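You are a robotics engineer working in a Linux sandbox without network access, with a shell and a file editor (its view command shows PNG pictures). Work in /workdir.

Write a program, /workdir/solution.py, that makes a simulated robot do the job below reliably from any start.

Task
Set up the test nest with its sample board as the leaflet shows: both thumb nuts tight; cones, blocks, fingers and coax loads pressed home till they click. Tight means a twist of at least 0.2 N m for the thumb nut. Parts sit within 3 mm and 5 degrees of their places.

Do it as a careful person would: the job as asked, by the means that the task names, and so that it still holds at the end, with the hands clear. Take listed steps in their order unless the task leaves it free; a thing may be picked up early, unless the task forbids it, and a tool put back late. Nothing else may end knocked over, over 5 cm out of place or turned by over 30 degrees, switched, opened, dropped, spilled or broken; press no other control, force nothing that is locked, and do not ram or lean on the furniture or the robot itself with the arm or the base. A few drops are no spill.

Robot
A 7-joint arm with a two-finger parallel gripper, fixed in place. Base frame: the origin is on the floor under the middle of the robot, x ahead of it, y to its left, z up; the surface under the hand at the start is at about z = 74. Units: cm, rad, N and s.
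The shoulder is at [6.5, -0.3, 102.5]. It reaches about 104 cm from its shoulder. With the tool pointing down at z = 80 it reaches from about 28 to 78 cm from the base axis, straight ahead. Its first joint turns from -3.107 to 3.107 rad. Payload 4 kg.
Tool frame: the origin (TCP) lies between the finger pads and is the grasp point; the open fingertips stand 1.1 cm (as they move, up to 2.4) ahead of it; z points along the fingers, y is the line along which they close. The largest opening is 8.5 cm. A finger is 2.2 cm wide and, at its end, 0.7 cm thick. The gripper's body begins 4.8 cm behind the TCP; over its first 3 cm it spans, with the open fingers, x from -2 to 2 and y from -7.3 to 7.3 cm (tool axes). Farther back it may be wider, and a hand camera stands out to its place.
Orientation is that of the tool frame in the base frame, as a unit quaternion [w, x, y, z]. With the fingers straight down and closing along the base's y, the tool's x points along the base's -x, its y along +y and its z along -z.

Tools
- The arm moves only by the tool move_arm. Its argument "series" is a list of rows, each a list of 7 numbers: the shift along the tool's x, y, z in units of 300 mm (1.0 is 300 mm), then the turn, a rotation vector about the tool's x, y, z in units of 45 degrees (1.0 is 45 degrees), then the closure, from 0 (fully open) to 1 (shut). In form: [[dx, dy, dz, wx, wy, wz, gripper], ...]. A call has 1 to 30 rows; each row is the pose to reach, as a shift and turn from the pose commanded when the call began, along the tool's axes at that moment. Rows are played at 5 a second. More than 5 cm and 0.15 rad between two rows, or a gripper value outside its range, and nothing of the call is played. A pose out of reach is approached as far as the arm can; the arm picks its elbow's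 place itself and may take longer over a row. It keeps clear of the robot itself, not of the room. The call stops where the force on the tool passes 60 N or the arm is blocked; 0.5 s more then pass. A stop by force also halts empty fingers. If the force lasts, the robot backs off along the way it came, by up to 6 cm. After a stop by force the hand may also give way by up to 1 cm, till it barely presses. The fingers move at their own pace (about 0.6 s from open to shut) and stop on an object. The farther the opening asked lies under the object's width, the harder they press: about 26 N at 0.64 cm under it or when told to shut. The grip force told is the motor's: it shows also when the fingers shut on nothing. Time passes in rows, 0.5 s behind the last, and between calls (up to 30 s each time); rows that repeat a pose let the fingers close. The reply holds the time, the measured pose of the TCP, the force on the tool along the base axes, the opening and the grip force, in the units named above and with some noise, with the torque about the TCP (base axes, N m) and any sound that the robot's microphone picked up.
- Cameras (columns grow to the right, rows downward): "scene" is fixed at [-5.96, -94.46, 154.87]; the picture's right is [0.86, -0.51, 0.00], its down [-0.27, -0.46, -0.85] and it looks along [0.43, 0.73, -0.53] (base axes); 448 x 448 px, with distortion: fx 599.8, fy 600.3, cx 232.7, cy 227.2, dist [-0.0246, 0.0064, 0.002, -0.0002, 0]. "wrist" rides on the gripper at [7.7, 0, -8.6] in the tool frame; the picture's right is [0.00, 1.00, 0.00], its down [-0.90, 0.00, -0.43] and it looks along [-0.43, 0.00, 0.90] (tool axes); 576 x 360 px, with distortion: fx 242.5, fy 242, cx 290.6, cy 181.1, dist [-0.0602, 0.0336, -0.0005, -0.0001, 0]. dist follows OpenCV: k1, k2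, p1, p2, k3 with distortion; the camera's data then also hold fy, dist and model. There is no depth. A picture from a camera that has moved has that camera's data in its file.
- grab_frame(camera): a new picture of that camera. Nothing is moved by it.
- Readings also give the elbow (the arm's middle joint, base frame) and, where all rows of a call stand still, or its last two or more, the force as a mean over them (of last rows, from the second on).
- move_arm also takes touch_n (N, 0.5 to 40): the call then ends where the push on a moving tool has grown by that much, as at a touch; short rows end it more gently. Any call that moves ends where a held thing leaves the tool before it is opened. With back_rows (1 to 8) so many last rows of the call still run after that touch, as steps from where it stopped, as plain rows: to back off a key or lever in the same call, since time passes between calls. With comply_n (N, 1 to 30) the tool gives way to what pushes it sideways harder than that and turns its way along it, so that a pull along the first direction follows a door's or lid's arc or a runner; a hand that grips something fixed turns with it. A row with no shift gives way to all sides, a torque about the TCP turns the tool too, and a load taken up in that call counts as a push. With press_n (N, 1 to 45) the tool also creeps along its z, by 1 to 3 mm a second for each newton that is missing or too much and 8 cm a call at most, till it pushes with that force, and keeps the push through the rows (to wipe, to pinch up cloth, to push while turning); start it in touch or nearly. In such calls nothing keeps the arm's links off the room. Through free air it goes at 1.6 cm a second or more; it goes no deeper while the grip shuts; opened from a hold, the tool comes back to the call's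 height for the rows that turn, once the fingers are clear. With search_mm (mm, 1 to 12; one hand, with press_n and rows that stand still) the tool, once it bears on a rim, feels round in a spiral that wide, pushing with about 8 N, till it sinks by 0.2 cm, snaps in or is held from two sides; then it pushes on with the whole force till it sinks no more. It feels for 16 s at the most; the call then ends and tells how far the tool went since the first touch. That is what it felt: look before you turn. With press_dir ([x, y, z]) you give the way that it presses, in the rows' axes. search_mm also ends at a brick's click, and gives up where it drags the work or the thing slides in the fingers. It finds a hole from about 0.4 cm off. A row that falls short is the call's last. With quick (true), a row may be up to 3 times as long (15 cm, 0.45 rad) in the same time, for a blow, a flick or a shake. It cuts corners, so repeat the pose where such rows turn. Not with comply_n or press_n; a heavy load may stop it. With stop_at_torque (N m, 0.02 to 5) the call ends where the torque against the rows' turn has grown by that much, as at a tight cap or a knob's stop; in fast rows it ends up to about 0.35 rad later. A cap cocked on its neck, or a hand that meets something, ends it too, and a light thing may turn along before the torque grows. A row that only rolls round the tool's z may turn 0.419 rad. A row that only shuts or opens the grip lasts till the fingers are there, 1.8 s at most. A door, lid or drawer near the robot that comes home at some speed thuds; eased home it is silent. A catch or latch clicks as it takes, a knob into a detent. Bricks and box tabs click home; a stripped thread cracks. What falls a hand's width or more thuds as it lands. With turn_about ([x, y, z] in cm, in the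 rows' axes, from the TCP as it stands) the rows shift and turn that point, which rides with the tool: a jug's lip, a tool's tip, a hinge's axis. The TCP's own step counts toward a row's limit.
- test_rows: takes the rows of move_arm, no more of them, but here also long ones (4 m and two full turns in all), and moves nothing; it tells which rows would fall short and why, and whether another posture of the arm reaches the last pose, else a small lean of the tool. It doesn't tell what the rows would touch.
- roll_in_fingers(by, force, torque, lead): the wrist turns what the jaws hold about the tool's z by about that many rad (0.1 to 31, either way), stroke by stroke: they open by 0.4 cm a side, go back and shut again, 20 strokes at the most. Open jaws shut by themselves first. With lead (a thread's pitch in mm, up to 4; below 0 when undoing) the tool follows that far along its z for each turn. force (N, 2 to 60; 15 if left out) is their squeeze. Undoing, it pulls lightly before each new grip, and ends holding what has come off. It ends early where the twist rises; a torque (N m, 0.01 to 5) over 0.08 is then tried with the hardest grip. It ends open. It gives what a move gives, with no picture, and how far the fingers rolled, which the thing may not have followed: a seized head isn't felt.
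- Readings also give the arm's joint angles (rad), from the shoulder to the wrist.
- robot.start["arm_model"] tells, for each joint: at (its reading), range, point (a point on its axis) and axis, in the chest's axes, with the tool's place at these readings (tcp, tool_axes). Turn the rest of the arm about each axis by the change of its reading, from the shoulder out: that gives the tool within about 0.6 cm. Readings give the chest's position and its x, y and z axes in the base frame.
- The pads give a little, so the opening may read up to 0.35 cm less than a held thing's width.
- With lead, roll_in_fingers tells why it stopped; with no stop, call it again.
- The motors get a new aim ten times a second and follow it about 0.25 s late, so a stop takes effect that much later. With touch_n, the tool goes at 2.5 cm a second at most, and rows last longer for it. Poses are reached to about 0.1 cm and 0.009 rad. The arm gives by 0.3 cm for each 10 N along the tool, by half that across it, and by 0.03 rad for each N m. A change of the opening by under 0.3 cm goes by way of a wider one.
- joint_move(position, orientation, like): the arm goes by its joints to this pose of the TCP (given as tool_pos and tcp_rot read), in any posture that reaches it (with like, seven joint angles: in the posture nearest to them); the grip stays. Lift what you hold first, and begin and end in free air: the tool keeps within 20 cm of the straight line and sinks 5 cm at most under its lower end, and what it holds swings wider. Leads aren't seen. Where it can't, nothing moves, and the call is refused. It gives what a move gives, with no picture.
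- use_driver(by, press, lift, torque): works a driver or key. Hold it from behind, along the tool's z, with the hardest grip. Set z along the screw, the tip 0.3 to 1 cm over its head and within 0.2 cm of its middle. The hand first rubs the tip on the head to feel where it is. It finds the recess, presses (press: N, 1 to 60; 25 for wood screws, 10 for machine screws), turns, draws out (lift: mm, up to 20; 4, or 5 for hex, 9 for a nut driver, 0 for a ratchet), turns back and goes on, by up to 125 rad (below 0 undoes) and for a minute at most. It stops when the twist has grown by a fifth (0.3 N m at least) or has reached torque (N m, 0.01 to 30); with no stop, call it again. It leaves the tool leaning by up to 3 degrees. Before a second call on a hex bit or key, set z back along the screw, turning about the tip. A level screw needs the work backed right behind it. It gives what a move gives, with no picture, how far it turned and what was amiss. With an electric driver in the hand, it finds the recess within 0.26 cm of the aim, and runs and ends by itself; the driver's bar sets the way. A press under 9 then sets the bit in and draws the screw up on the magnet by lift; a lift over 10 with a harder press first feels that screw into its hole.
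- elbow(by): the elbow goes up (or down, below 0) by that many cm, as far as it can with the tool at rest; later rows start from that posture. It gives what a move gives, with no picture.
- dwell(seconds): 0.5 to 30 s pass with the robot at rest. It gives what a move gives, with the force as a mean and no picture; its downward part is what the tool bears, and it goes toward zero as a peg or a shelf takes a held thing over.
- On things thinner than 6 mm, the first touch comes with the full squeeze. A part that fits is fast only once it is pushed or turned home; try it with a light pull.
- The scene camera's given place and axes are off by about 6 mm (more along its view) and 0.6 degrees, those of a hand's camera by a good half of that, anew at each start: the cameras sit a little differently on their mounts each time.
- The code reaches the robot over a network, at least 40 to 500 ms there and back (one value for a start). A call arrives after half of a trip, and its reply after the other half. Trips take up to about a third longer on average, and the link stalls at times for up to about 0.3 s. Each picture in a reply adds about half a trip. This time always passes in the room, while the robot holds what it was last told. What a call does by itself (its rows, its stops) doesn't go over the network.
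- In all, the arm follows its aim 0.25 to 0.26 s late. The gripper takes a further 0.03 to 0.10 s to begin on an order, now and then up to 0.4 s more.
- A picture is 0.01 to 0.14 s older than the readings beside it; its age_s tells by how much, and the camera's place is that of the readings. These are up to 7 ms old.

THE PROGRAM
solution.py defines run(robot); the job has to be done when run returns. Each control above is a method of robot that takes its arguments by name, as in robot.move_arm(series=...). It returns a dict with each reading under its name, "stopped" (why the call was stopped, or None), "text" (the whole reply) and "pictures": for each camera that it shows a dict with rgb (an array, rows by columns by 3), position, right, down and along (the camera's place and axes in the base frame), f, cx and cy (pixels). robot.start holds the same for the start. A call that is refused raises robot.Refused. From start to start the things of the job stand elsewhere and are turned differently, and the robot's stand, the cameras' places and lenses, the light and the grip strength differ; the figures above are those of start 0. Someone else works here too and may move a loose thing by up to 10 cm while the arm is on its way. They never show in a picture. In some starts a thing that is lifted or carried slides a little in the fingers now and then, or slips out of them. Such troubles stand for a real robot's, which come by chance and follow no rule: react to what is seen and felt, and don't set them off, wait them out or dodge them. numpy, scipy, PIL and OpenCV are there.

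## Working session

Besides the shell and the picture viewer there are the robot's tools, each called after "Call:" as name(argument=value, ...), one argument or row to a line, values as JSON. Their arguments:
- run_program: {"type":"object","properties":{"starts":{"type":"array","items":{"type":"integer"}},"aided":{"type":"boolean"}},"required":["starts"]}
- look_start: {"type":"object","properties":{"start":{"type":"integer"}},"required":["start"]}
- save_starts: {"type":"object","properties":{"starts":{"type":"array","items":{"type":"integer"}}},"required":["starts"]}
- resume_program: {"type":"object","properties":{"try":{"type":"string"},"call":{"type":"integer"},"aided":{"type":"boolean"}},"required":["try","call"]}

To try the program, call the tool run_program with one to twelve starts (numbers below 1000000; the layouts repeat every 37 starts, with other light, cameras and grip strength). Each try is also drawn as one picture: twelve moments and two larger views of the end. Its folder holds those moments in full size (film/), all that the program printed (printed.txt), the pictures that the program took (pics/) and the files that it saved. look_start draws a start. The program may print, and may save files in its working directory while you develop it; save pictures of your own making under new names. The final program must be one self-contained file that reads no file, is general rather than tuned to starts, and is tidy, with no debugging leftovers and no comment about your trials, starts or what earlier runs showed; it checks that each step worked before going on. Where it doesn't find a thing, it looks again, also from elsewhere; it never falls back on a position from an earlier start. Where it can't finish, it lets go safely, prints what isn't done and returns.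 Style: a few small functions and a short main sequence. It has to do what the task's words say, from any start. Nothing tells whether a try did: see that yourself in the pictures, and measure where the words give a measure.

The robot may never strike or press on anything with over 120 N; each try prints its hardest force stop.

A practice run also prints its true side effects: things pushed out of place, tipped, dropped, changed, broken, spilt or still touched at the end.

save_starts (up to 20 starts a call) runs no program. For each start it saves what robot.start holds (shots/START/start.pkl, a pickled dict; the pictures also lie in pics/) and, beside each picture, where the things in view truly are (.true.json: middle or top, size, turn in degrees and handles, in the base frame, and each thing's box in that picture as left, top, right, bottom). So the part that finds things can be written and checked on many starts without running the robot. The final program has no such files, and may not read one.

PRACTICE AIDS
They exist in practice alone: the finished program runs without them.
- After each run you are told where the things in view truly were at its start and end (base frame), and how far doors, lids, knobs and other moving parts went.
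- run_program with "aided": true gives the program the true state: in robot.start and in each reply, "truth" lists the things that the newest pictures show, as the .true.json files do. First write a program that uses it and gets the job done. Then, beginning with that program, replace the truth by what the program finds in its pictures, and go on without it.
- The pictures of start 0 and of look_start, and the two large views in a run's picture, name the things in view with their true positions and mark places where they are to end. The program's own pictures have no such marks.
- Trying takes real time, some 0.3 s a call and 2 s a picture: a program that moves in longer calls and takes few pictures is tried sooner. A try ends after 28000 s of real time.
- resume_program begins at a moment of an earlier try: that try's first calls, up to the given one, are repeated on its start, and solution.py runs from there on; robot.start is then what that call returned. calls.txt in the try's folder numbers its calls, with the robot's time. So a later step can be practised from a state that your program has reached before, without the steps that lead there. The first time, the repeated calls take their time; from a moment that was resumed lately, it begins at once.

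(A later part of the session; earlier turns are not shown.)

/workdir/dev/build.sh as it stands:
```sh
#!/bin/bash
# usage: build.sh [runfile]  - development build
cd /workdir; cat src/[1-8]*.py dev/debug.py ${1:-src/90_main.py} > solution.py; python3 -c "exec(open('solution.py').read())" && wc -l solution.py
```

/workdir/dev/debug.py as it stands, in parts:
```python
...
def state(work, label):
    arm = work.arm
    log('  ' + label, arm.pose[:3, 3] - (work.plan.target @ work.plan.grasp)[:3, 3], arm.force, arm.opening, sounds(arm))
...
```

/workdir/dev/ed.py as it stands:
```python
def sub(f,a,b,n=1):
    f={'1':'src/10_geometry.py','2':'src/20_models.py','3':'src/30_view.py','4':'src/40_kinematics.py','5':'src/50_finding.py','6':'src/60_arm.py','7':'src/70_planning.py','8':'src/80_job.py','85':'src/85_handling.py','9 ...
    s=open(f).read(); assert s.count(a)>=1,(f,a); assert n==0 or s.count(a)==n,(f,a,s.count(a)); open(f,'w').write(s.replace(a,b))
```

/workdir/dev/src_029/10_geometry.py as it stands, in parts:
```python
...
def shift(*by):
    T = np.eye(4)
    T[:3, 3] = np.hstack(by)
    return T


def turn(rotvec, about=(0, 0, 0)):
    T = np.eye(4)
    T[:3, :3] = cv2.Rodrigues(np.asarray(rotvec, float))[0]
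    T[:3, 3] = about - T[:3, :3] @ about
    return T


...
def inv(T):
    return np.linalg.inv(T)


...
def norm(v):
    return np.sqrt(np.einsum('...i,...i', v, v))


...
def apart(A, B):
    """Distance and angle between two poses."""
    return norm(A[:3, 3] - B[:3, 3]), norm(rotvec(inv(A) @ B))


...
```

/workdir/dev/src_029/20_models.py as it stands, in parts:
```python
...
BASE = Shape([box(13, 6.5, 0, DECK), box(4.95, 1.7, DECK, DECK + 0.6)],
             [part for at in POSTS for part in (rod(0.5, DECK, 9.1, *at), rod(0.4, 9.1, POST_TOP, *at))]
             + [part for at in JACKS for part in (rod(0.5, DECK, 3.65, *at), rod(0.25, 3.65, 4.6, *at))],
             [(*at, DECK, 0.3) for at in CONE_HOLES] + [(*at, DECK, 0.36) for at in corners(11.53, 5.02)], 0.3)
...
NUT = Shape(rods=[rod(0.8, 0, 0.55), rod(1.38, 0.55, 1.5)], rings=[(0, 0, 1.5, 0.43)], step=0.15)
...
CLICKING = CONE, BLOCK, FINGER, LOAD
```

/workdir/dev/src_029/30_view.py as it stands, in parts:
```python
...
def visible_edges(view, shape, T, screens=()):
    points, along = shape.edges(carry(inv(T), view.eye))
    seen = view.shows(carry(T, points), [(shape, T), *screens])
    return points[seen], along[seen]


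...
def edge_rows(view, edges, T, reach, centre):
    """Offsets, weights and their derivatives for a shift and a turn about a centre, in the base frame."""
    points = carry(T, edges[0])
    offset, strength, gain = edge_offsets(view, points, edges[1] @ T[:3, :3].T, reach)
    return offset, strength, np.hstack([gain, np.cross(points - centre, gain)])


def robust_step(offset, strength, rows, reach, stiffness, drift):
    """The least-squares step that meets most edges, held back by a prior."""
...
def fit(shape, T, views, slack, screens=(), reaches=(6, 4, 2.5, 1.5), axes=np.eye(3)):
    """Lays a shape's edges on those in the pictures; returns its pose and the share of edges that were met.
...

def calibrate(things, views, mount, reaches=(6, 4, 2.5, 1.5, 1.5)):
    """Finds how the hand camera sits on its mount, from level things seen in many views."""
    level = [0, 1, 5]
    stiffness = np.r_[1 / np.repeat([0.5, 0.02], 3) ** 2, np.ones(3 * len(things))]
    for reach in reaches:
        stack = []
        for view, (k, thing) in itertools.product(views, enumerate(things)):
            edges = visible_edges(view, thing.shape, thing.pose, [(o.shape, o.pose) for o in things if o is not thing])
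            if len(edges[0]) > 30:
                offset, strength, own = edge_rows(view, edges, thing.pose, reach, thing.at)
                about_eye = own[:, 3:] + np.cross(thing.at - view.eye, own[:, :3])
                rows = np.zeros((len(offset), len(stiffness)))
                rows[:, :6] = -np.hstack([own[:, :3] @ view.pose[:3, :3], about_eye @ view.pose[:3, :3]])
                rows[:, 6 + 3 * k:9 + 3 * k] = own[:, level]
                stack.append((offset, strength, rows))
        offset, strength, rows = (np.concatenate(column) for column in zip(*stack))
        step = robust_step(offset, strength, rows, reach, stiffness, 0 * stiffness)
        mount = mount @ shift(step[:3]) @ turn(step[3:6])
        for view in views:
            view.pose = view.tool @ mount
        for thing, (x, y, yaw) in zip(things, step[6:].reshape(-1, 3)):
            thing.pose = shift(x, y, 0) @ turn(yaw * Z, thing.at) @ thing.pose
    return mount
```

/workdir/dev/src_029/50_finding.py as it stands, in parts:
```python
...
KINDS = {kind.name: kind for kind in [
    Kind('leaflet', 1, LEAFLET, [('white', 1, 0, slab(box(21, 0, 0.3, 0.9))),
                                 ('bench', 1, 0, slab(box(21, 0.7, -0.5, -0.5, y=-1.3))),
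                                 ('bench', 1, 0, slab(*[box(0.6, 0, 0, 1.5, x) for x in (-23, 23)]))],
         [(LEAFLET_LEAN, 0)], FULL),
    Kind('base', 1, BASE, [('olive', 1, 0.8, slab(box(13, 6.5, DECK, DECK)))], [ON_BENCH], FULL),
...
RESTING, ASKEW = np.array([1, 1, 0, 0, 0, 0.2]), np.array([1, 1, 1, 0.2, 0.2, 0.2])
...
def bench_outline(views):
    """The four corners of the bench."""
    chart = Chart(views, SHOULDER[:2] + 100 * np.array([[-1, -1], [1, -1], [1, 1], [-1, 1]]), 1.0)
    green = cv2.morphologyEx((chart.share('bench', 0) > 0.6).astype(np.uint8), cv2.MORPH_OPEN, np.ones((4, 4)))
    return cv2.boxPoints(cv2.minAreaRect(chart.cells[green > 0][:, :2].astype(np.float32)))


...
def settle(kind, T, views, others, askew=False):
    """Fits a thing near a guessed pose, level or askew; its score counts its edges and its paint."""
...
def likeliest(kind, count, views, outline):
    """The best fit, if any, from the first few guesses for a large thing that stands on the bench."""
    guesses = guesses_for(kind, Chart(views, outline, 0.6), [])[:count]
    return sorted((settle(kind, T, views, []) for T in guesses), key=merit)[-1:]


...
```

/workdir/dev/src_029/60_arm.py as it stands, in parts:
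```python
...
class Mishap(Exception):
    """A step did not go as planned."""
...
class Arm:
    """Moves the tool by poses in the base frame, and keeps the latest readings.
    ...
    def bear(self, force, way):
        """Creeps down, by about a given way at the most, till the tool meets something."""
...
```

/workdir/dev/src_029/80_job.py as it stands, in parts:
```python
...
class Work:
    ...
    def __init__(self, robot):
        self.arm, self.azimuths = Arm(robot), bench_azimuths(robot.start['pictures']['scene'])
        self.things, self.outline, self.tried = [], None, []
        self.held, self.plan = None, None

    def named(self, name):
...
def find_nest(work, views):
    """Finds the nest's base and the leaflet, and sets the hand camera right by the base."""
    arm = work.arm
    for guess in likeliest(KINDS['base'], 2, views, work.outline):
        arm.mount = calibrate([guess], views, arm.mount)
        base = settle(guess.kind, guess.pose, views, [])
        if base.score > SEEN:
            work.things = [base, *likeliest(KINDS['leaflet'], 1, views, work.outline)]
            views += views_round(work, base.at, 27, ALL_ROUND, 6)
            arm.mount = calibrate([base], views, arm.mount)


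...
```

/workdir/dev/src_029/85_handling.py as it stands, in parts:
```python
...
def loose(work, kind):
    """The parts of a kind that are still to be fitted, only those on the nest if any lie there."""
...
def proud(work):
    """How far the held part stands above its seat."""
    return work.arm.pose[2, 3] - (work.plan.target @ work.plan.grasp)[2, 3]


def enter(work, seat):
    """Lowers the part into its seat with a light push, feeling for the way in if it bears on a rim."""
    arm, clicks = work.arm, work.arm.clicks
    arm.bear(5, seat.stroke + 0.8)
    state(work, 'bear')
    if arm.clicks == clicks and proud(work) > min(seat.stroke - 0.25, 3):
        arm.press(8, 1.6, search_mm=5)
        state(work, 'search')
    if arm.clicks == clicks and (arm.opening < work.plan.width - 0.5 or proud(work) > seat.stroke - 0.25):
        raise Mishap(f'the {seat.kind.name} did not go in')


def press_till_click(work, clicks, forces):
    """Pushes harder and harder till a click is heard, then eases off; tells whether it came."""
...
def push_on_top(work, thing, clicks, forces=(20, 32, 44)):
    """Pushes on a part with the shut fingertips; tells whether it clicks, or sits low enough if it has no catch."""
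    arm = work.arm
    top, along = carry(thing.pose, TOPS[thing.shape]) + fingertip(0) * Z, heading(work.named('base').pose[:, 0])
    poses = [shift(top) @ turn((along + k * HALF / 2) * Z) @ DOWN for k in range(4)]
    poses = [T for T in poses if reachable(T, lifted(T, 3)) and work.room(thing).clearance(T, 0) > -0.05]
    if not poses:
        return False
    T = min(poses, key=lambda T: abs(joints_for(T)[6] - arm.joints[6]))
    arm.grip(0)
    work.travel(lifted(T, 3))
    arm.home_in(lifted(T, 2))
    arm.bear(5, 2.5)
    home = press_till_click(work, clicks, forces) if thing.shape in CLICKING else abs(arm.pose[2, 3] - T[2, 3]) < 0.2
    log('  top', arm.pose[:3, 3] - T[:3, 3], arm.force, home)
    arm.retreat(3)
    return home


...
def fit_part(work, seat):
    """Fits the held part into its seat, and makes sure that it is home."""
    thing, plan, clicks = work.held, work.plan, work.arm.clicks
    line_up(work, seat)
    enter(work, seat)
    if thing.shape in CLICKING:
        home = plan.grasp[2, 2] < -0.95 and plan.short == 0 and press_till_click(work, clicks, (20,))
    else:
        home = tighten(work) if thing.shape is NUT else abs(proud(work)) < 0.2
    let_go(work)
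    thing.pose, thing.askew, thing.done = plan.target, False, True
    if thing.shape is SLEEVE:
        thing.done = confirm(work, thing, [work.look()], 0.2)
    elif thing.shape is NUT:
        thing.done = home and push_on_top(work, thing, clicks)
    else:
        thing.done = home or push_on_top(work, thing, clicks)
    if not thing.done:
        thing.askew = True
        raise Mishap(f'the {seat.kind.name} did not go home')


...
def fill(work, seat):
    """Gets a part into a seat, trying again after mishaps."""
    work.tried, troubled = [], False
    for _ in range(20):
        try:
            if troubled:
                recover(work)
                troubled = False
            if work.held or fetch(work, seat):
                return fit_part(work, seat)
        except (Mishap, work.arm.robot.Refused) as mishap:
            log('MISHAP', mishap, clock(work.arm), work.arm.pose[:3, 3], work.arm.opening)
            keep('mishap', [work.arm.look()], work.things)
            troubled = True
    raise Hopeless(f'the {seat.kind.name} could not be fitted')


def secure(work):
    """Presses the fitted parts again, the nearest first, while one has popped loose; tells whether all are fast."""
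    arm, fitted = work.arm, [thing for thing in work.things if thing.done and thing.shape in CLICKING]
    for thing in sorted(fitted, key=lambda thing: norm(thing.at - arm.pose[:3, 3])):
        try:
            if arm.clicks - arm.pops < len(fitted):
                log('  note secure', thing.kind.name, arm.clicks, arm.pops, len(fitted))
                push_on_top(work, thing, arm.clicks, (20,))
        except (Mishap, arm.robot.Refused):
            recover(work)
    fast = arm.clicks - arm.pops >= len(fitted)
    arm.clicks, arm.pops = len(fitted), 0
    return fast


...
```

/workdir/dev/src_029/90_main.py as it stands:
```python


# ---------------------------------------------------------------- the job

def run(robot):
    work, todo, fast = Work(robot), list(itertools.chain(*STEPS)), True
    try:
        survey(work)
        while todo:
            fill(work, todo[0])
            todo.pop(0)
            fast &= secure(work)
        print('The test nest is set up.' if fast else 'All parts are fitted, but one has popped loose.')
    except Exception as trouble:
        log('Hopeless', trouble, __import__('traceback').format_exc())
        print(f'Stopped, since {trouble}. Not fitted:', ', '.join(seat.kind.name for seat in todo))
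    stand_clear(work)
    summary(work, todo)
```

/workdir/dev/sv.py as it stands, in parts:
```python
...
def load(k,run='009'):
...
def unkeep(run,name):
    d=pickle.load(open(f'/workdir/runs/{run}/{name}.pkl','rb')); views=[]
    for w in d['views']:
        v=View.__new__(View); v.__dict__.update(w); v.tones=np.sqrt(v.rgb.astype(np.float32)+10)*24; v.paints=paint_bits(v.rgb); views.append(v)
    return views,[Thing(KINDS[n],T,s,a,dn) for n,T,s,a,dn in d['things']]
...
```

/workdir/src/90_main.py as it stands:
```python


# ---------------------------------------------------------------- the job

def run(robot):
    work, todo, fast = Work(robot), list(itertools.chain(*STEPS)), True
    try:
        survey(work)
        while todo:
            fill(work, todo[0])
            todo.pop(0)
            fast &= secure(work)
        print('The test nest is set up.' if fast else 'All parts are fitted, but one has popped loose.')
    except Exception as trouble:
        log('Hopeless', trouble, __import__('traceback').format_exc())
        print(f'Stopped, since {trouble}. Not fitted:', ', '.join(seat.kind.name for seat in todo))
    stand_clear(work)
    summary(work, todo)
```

View /workdir/v/a.png

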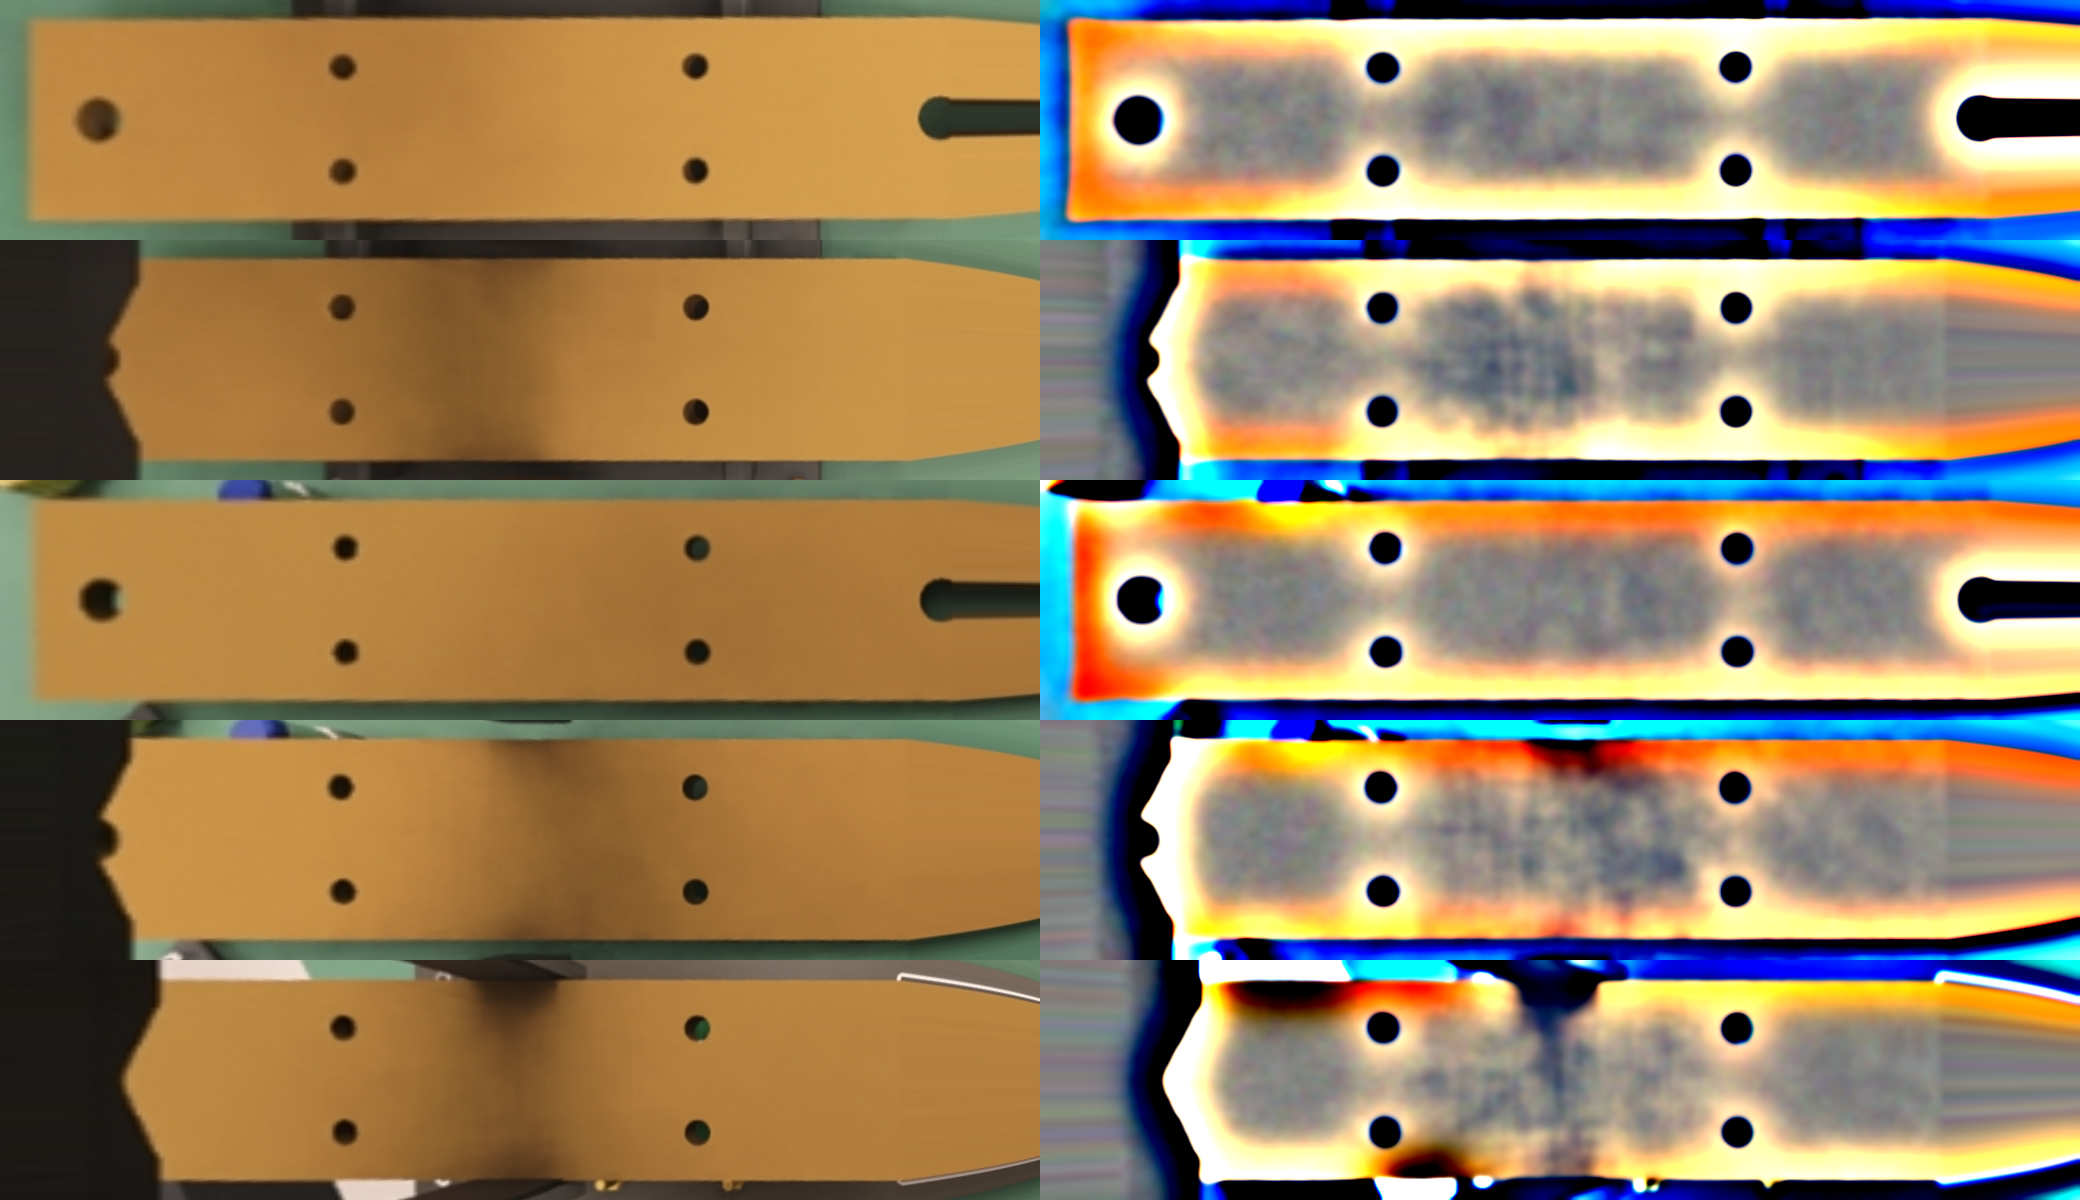

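```bash
cd /workdir; grep -v "^  \[" runs/029_start145/log.txt | cut -c1-260 | tail -48; cat dev/ed.py; echo; grep -h -A6 "^nut direct" runs/02[5-9]*/log.txt >/dev/null; python3 - <<'E'
import glob,re,numpy as np
v=[]
for f in sorted(glob.glob('/workdir/runs/02[3-9]*_start*/log.txt')):
    part=None
    for l in open(f):
        m=re.match(r'([a-z ]+) (direct|staging)',l)
        if m: part=m.group(1)
        if part=='nut' and l.startswith(('  bear','  search')):
            z=float(l.split('[')[1].split(']')[0].split()[2]); v.append((z,l[2:8],f.split('/')[3]))
v.sort(); print(len(v),v[:5],v[-14:])
E
```

```text
  gripped 2.75 2.76 [-0.   -0.03  0.  ] [ 1.1 -0.7  1.8]
  hold 0.48 4.58 [-0.18  0.21  0.27] [0.17 0.72 0.01] 2.75
  see base 1 0.71 [ 0.11 -0.51  0.  ] 0.05
  bear [0.08 0.01 1.19] [-1.3 -0.2  5.2] 2.75 []
  roll [-0.06 -0.03  0.81] [ 0.2 -0.1 -0.5] 0.03 ['fingers rolled: 3.316', 'strokes: 2', 'stopped: the grip shut on nothing']
MISHAP the nut did not go home t=1022.7 [61.62 -4.25 90.15] 3.49
nut staging 1.22 0.00 up 1.00 1.00 t=1024.4 113.51
  see nut 3 0.17 [ 0.24 -0.29  0.24] 13.30
  note not there None
  seek nut 3 [(np.float64(0.6310640810697639), array([45.6 ,  7.18, 74.75]), np.float64(1.0), False), (0.47513118842251667, array([ 63.16, -14.38,  75.38]), np.float64(-7.291538531056427e-10), False)] 120.77 ('TRUE', [])
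  seek nut 6 [(0.4622620794785606, array([45.61,  7.2 , 74.75]), np.float64(1.0), False), (np.float64(0.48365992136173996), array([68.11, 10.03, 79.83]), np.float64(0.1301192602335992), True)] 136.26 ('TRUE', [])
  seek nut 9 [(0.44181345890898477, array([45.61,  7.2 , 74.75]), np.float64(1.0), False)] 158.27 ('TRUE', [])
  seek nut 21 [(np.float64(0.5376083965878733), array([ 89.69, -21.53,  84.48]), np.float64(0.6958988950207076), True), (np.float64(0.5359879570395942), array([ 98.66, -17.34,  75.36]), np.float64(0.6966137529018194), True), (0.44181345890898477, array([45.61,
  seek nut 24 [(np.float64(0.5359879570395942), array([ 98.66, -17.34,  75.36]), np.float64(0.6966137529018194), True), (0.44181345890898477, array([45.61,  7.2 , 74.75]), np.float64(1.0), False), (0.4175450023038712, array([103.67, -48.  ,  75.38]), np.float6
  seek nut 24 [(np.float64(0.5359879570395942), array([ 98.66, -17.34,  75.36]), np.float64(0.6966137529018194), True), (0.44181345890898477, array([45.61,  7.2 , 74.75]), np.float64(1.0), False), (0.4175450023038712, array([103.67, -48.  ,  75.38]), np.float6
  seek nut 24 [(np.float64(0.5359879570395942), array([ 98.66, -17.34,  75.36]), np.float64(0.6966137529018194), True), (0.44181345890898477, array([45.61,  7.2 , 74.75]), np.float64(1.0), False), (0.4175450023038712, array([103.67, -48.  ,  75.38]), np.float6
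  seek nut 38 [(0.44181345890898477, array([45.61,  7.2 , 74.75]), np.float64(1.0), False)] 236.14 ('TRUE', [])
nut direct 0.73 0.00 pitch 0.00 t=1282.3 236.62
  see nut 1 0.74 [ 0.08 -0.36  0.  ] 0.00
  see nut 1 0.76 [ 0.02  0.05 -0.  ] 0.01
  gripped 2.75 2.76 [ 0. -0.  0.] [-0.4 -0.1 -0.1]
  hold 0.35 2.71 [-0.13  0.12  0.16] [0.21 0.63 0.  ] 2.75
  see base 1 0.70 [-0.04 -0.04 -0.  ] 0.02
  bear [ 0.02 -0.05  1.46] [-0.2 -0.6  5. ] 2.75 []
  search [0.07 0.24 0.73] [ 0.  -0.7 -0.3] 2.75 ['the tool went since the first touch: [0.06, 0.27, -0.7]', 'stopped in row 8: it sank and bears again, or is held from two sides; the commanded pose is now the measured o']
  roll [-0.27  0.24  0.45] [ 0.5  0.9 -0.3] 4.18 ['fingers rolled: 15.882', 'strokes: 6']
  roll [-0.25  0.22  0.21] [-0.1  0.  -0.1] 4.18 ['fingers rolled: 15.708', 'strokes: 6']
  roll [-0.27  0.22  0.21] [0.2 0.1 0.7] 4.21 ['fingers rolled: 6.51', 'strokes: 5', 'stopped: the twist at the wrist rose to the torque asked for']
  top [ 0.04  0.03 -0.  ] [-1.6  0.2  5. ] True
  seek nut 12 [(0.6668664201787318, array([ 63.58, -14.16,  75.38]), np.float64(-1.2247878309394891e-09), False)] 238.99 ('TRUE', [])
  seek nut 15 [(np.float64(0.5332084786888869), array([ 97.82, -20.45,  75.41]), np.float64(-0.35524368985362237), True), (np.float64(0.517699971451158), array([ 63.24, -14.36,  75.92]), np.float64(-0.027738479303586045), True)] 252.65 ('TRUE', [])
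  seek nut 15 [(np.float64(0.5332084786888869), array([ 97.82, -20.45,  75.41]), np.float64(-0.35524368985362237), True), (np.float64(0.517699971451158), array([ 63.24, -14.36,  75.92]), np.float64(-0.027738479303586045), True)] 266.15 ('TRUE', [])
  seek nut 29 [(np.float64(0.509077709094087), array([ 63.32, -14.31,  75.63]), np.float64(0.01937089903986342), True), (np.float64(0.4912950653358784), array([102.9 , -48.73,  75.46]), np.float64(0.6129132586778144), True), (np.float64(0.5092992618903128), ar
  seek nut 30 [] 298.50 ('TRUE', [])
Hopeless no nut is to be seen Traceback (most recent call last):
  File "solution.py", line 1787, in run
    fill(work, todo[0])
    ~~~~^^^^^^^^^^^^^^^
  File "solution.py", line 1703, in fill
    if work.held or fetch(work, seat):
                    ~~~~~^^^^^^^^^^^^
  File "solution.py", line 1555, in fetch
    goal, things = work.goal(seat), loose(work, seat.kind)
                                    ~~~~~^^^^^^^^^^^^^^^^^
  File "solution.py", line 1523, in loose
    raise Hopeless(f'no {kind.name} is to be seen')
<run_path>.Hopeless: no nut is to be seen

def sub(f,a,b,n=1):
    f={'1':'src/10_geometry.py','2':'src/20_models.py','3':'src/30_view.py','4':'src/40_kinematics.py','5':'src/50_finding.py','6':'src/60_arm.py','7':'src/70_planning.py','8':'src/80_job.py','85':'src/85_handling.py','9':'src/90_main.py'}.get(f,f)
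    s=open(f).read(); assert s.count(a)>=1,(f,a); assert n==0 or s.count(a)==n,(f,a,s.count(a)); open(f,'w').write(s.replace(a,b))

116 [(0.6, 'bear [', '027_start112'), (0.61, 'bear [', '029_start168'), (0.61, 'search', '029_start139'), (0.63, 'search', '024_start90'), (0.64, 'bear [', '023_start38')] [(1.45, 'bear [', '027_start119'), (1.45, 'bear [', '028_start129'), (1.45, 'bear [', '029_start144'), (1.46, 'bear [', '023_start59'), (1.46, 'bear [', '028_start136'), (1.46, 'bear [', '029_start145'), (1.46, 'search', '023_start59'), (1.46, 'search', '023_start72'), (1.47, 'search', '027_start130'), (1.47, 'search', '028_start136'), (1.48, 'bear [', '023_start72'), (1.48, 'bear [', '027_start130'), (1.48, 'bear [', '029_start139'), (1.5, 'bear [', '024_start87')]
```

```bash
cd /workdir; python3 - <<'E'
import glob,re,numpy as np
for f in sorted(glob.glob('/workdir/runs/02[3-9]*_start*/log.txt')):
    part=None; seq=[]; out=[]
    for l in open(f):
        m=re.match(r'([a-z ]+) (direct|staging)',l)
        if m: part=m.group(1)
        if part=='nut' and l.startswith(('  bear','  search','  hold','  see base','MISHAP')):
            seq.append(l.strip()[:62])
    for i,l in enumerate(seq):
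        if l.startswith('bear') and float(l.split('[')[1].split(']')[0].split()[2])>0.85:
            print(f.split('/')[3]); print('    '+'\n    '.join(seq[max(0,i-2):i+3]))
E
```

```text
023_start59
    hold 0.81 2.04 [0.06 0.01 0.04] [ 0.06  2.35 -0.  ] 2.57
    see base 1 0.76 [-0.02  0.1   0.  ] 0.05
    bear [0.09 0.   1.46] [-0.9  0.2  4.2] 2.57 []
    search [ 0.54 -0.24  1.46] [0.4 1.8 7.7] 2.57 ['the tool went 
    MISHAP the nut did not go in t=1633.0 [52.47 -5.48 87.37] 2.57
023_start72
    hold 0.74 1.17 [-0.04  0.03  0.11] [ 0.06  1.05 -0.  ] 2.56
    see base 1 0.80 [-0.06  0.01 -0.  ] 0.10
    bear [ 0.06 -0.03  1.48] [-0.8 -0.8  5. ] 2.56 []
    search [ 0.63 -0.29  1.46] [0.2 2.8 9.1] 2.56 ['the tool went 
    MISHAP the nut did not go in t=1325.1 [55.78  1.98 87.33] 2.56
023_start72
    hold 0.71 1.78 [-0.03  0.02  0.14] [ 0.07  2.16 -0.  ] 2.56
    see base 1 0.79 [-0.01 -0.03 -0.  ] 0.04
    bear [ 0.06 -0.    1.45] [0.8 0.9 4.8] 2.56 []
    search [-0.08  0.02  0.71] [0.8 0.5 1.5] 2.56 ['the tool went 
    hold 0.84 0.82 [-0.07  0.02  0.05] [ 0.04 -0.44 -0.  ] 2.69
024_start78
    hold 0.88 1.28 [-0.07  0.    0.02] [ 0.01 -1.77 -0.  ] 2.56
    see base 1 0.75 [0.04 0.05 0.  ] 0.01
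    bear [ 0.09 -0.01  1.45] [-1.1  0.7  4.9] 2.56 []
    search [-0.1  -0.01  0.7 ] [ 0.4 -0.9  0.4] 2.56 ['the tool we
    hold 0.70 1.18 [-0.09  0.    0.15] [ 0.04  1.96 -0.  ] 2.70
024_start87
    hold 0.72 1.83 [-0.03  0.04  0.12] [ 0.08  1.84 -0.01] 2.71
    see base 1 0.79 [-0.07  0.04 -0.  ] 0.10
    bear [0.08 0.03 1.5 ] [-0.4  1.2  5.4] 2.71 []
    search [-0.12 -0.02  0.75] [1.5 0.1 1.3] 2.71 ['the tool went 
024_start90
    hold 0.75 1.74 [0.01 0.05 0.01] [ 0.07  3.08 -0.  ] 2.54
    see base 1 0.73 [0.   0.03 0.  ] 0.09
    bear [0.04 0.05 1.38] [-0.1  0.3  4.1] 2.54 []
    search [-0.1  -0.09  0.63] [0.4 0.5 0.3] 2.54 ['the tool went 
027_start119
    hold 0.74 2.73 [0.02 0.06 0.1 ] [ 0.1   3.25 -0.01] 2.55
    see base 1 0.82 [ 0.07 -0.05 -0.  ] 0.01
    bear [-0.03 -0.02  1.45] [-1.3  0.6  3.7] 2.55 []
    search [-0.21  0.02  0.74] [ 1.7 -0.4  0. ] 2.55 ['the tool we
027_start123
    hold 0.71 2.08 [-0.07  0.05  0.09] [ 0.09  3.16 -0.01] 2.55
    see base 1 0.80 [ 0.04 -0.02  0.  ] 0.06
    bear [ 0.04 -0.01  1.43] [-0.7 -0.1  4.8] 2.55 []
    search [ 0.59 -0.18  1.43] [0.5 4.2 8.2] 2.55 ['the tool went 
    MISHAP the nut did not go in t=823.5 [47.14 -0.67 87.31] 2.55
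027_start125
    hold 0.73 3.02 [ 0.17  0.01 -0.1 ] [ 0.03  5.24 -0.  ] 2.60
    see base 1 0.72 [ 0.15 -0.04 -0.  ] 0.06
    bear [ 0.05 -0.01  0.91] [-1.6  1.   3.8] 2.60 []
027_start130
    hold 0.72 2.19 [-0.01  0.02  0.14] [ 0.03  2.18 -0.  ] 2.76
    see base 1 0.72 [-0.05 -0.07  0.  ] 0.15
    bear [ 0.06 -0.    1.48] [-1.  -0.2  3.6] 2.76 []
    search [ 0.58 -0.27  1.47] [0.8 3.  7.3] 2.76 ['the tool went 
    MISHAP the nut did not go in t=843.3 [59.24  6.09 87.36] 2.76
028_start129
    hold 0.80 2.28 [ 0.06  0.02 -0.03] [ 0.04  5.   -0.  ] 2.76
    see base 1 0.76 [-0.01  0.05 -0.  ] 0.04
    bear [0.03 0.06 1.45] [-1.4 -0.2  6. ] 2.76 []
    search [-0.07 -0.13  0.72] [ 0.4 -0.2  0.8] 2.76 ['the tool we
    hold 0.76 2.48 [ 0.07  0.02 -0.06] [ 0.04  5.74 -0.01] 2.55
028_start136
    hold 0.67 2.04 [-0.06  0.03  0.16] [ 0.05  3.6  -0.01] 2.58
    see base 1 0.75 [ 0.07  0.01 -0.  ] 0.14
    bear [0.05 0.03 1.46] [-0.8 -0.9  5.2] 2.58 []
    search [ 0.53 -0.34  1.47] [0.7 2.2 6.6] 2.58 ['the tool went 
    MISHAP the nut did not go in t=660.9 [62.13 10.14 87.41] 2.58
029_start139
    hold 0.72 1.81 [-0.1   0.05  0.18] [ 0.11  1.92 -0.01] 2.66
    see base 1 0.65 [ 0.1  -0.07 -0.  ] 0.17
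    bear [ 0.02 -0.04  1.48] [-1.  -1.1  6.7] 2.66 []
    search [-0.1   0.08  0.61] [ 0.6  0.1 -1. ] 2.54 ['the tool we
    hold 0.71 1.44 [-0.1   0.04  0.16] [ 0.09  1.69 -0.  ] 2.55
029_start144
    hold 0.79 1.38 [-0.01  0.04  0.07] [0.01 1.93 0.  ] 2.58
    see base 1 0.70 [ 0.04 -0.02  0.  ] 0.11
    bear [ 0.06 -0.02  1.45] [-1.7 -0.2  4.8] 2.58 []
    search [-0.16  0.08  0.69] [ 1.3 -0.2  0.5] 2.56 ['the tool we
029_start145
    hold 0.48 4.58 [-0.18  0.21  0.27] [0.17 0.72 0.01] 2.75
    see base 1 0.71 [ 0.11 -0.51  0.  ] 0.05
    bear [0.08 0.01 1.19] [-1.3 -0.2  5.2] 2.75 []
    MISHAP the nut did not go home t=1022.7 [61.62 -4.25 90.15] 3.
    hold 0.35 2.71 [-0.13  0.12  0.16] [0.21 0.63 0.  ] 2.75
029_start145
    hold 0.35 2.71 [-0.13  0.12  0.16] [0.21 0.63 0.  ] 2.75
    see base 1 0.70 [-0.04 -0.04 -0.  ] 0.02
    bear [ 0.02 -0.05  1.46] [-0.2 -0.6  5. ] 2.75 []
    search [0.07 0.24 0.73] [ 0.  -0.7 -0.3] 2.75 ['the tool went 
```

```bash
cd /workdir; python3 - <<'E'
exec(open('dev/ed.py').read())
sub('3','''def calibrate(things, views, mount, reaches=(6, 4, 2.5, 1.5, 1.5)):
    """Finds how the hand camera sits on its mount, from level things seen in many views."""
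    level = [0, 1, 5]
    stiffness = np.r_[1 / np.repeat([0.5, 0.02], 3) ** 2, np.ones(3 * len(things))]
    for reach in reaches:
        stack = []
        for view, (k, thing) in itertools.product(views, enumerate(things)):
            edges = visible_edges(view, thing.shape, thing.pose, [(o.shape, o.pose) for o in things if o is not thing])
            if len(edges[0]) > 30:
                offset, strength, own = edge_rows(view, edges, thing.pose, reach, thing.at)
                about_eye = own[:, 3:] + np.cross(thing.at - view.eye, own[:, :3])
                rows = np.zeros((len(offset), len(stiffness)))
                rows[:, :6] = -np.hstack([own[:, :3] @ view.pose[:3, :3], about_eye @ view.pose[:3, :3]])
                rows[:, 6 + 3 * k:9 + 3 * k] = own[:, level]
                stack.append((offset, strength, rows))
        offset, strength, rows = (np.concatenate(column) for column in zip(*stack))
        step = robust_step(offset, strength, rows, reach, stiffness, 0 * stiffness)
        mount = mount @ shift(step[:3]) @ turn(step[3:6])
        for view in views:
            view.pose = view.tool @ mount
        for thing, (x, y, yaw) in zip(things, step[6:].reshape(-1, 3)):
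            thing.pose = shift(x, y, 0) @ turn(yaw * Z, thing.at) @ thing.pose
    return mount
''','''def calibrate(thing, views, mount, reaches=(16, 12, 12, 9, 9, 6, 6, 4, 2.5, 1.5, 1.5)):
    """Finds how the hand camera sits on its mount, from a level thing seen in many views."""
    stiffness = 1 / np.repeat([0.5, 0.02, 1], 3) ** 2
    for reach in reaches:
        stack = []
        for view in views:
            edges = visible_edges(view, thing.shape, thing.pose)
            if len(edges[0]) > 30:
                offset, strength, own = edge_rows(view, edges, thing.pose, reach, thing.at)
                about_eye = own[:, 3:] + np.cross(thing.at - view.eye, own[:, :3])
                axes = -view.pose[:3, :3]
                stack.append((offset, strength, np.hstack([own[:, :3] @ axes, about_eye @ axes, own[:, [0, 1, 5]]])))
        offset, strength, rows = (np.concatenate(column) for column in zip(*stack))
        step = robust_step(offset, strength, rows, reach, stiffness, 0 * stiffness)
        mount = mount @ shift(step[:3]) @ turn(step[3:6])
        thing.pose = shift(step[6:8], 0) @ turn(step[8] * Z, thing.at) @ thing.pose
        for view in views:
            view.pose = view.tool @ mount
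    return mount
''')
sub('8','calibrate([guess], views','calibrate(guess, views')
sub('8','calibrate([base], views','calibrate(base, views')
E
cat > dev/t43.py <<'E'
exec(open('/workdir/dev/sv.py').read())
import multiprocessing as mp
st=pickle.load(open('shots/0/start.pkl','rb'))
class R: start=st
def trace(a): pass
told=Arm(R).told_mount
def one(a):
    run,seed=a
    views,things=unkeep(run,'001_survey'); base=things[0]
    n=len(views)-6
    ref=calibrate(base,views,inv(views[0].tool)@views[0].pose)
    rng=np.random.default_rng(seed+len(run)+int(run.split('start')[1]))
    m0=told if seed==0 else ref@shift(rng.normal(0,.5,3))@turn(rng.normal(0,np.radians(.5),3))
    for v in views: v.pose=v.tool@m0
    outline=bench_outline(views[:n])
    g=likeliest(KINDS['base'],2,views[:n],outline)[0]; s0=g.score
    m1=calibrate(g,views[:n],m0)
    b=settle(g.kind,g.pose,views[:n],[])
    for v in views: v.pose=v.tool@m1
    m=calibrate(b,views,m1)
    return run,seed,np.array([norm(m0[:3,3]-ref[:3,3]),s0,b.score,norm(m1[:3,3]-ref[:3,3]),norm(m[:3,3]-ref[:3,3]),apart(b.pose,base.pose)[1],min(fit(BASE,b.pose,[v],RESTING,(),())[1] for v in views[n:])])
runs=[os.path.basename(os.path.dirname(f)) for f in sorted(glob.glob('runs/02[789]_start*/001_survey.pkl'))]
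t=time.time()
with mp.Pool(os.cpu_count()) as p: res=p.map(one,[(r,s) for s in range(3) for r in runs])
for r in res:
    if r[0][-3:]=='145' or r[-1][4]>.03 or r[-1][5]>.1 or r[-1][2]<.5: print(*r)
A=np.array([r[-1] for r in res]); print(A.min(0),A.max(0),len(res),time.time()-t)
E
timeout 570 python3 dev/t43.py
```

```text
029_start145 0 [0.96 0.3  0.72 0.19 0.   0.   0.59]
029_start145 1 [1.35 0.29 0.72 0.19 0.   0.   0.59]
029_start145 2 [0.79 0.43 0.72 0.19 0.   0.   0.59]
[0.11 0.21 0.68 0.02 0.   0.   0.51] [1.85 0.64 0.78 0.35 0.   0.   0.74] 90 132.7778458595276
```

```bash
cd /workdir; python3 - <<'E'
exec(open('dev/ed.py').read())
sub('85','''    arm, clicks = work.arm, work.arm.clicks
    arm.bear(5, seat.stroke + 0.8)
    state(work, 'bear')
    if arm.clicks == clicks and proud(work) > min(seat.stroke - 0.25, 3):''','''    arm, clicks = work.arm, work.arm.clicks
    rim = seat.stroke - (0.45 if seat.kind.shape is NUT else 0.25)
    arm.bear(5, seat.stroke + 0.8)
    state(work, 'bear')
    if arm.clicks == clicks and proud(work) > min(rim, 3):''')
sub('85',"or proud(work) > seat.stroke - 0.25):","or proud(work) > rim):")
sub('85','''    """Pushes on a part with the shut fingertips; tells whether it clicks, or sits low enough if it has no catch."""''',
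'''    """Pushes on a part with the shut fingertips; tells whether it is home.

    That takes a click, or else the right height if the part has no catch or has been refitted twice in vain.
    """''')
sub('85','''    home = press_till_click(work, clicks, forces) if thing.shape in CLICKING else abs(arm.pose[2, 3] - T[2, 3]) < 0.2
''','''    home = thing.shape in CLICKING and press_till_click(work, clicks, forces)
    if thing.shape not in CLICKING or work.refits > 1:
        home |= abs(arm.pose[2, 3] - T[2, 3]) < 0.2
''')
sub('85','''        thing.askew = True
        raise Mishap(f'the {seat.kind.name} did not go home')''','''        thing.askew, work.refits = True, work.refits + 1
        raise Mishap(f'the {seat.kind.name} did not go home')''')
sub('85',"    work.tried, troubled = [], False\n","    work.tried, work.refits, troubled = [], 0, False\n")
sub('8',"        self.held, self.plan = None, None\n","        self.held, self.plan, self.refits = None, None, 0\n")
sub('85','''    """Presses the fitted parts again, the nearest first, while one has popped loose; tells whether all are fast."""''','''    """Presses the fitted parts again, the nearest first, while a click is lacking; tells whether all are fast."""''')
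sub('9',"'All parts are fitted, but one has popped loose.'","'All parts are in place, but not all have clicked home.'")
E
dev/build.sh; cp -r src dev/src_031
```

```text
1797 solution.py
```

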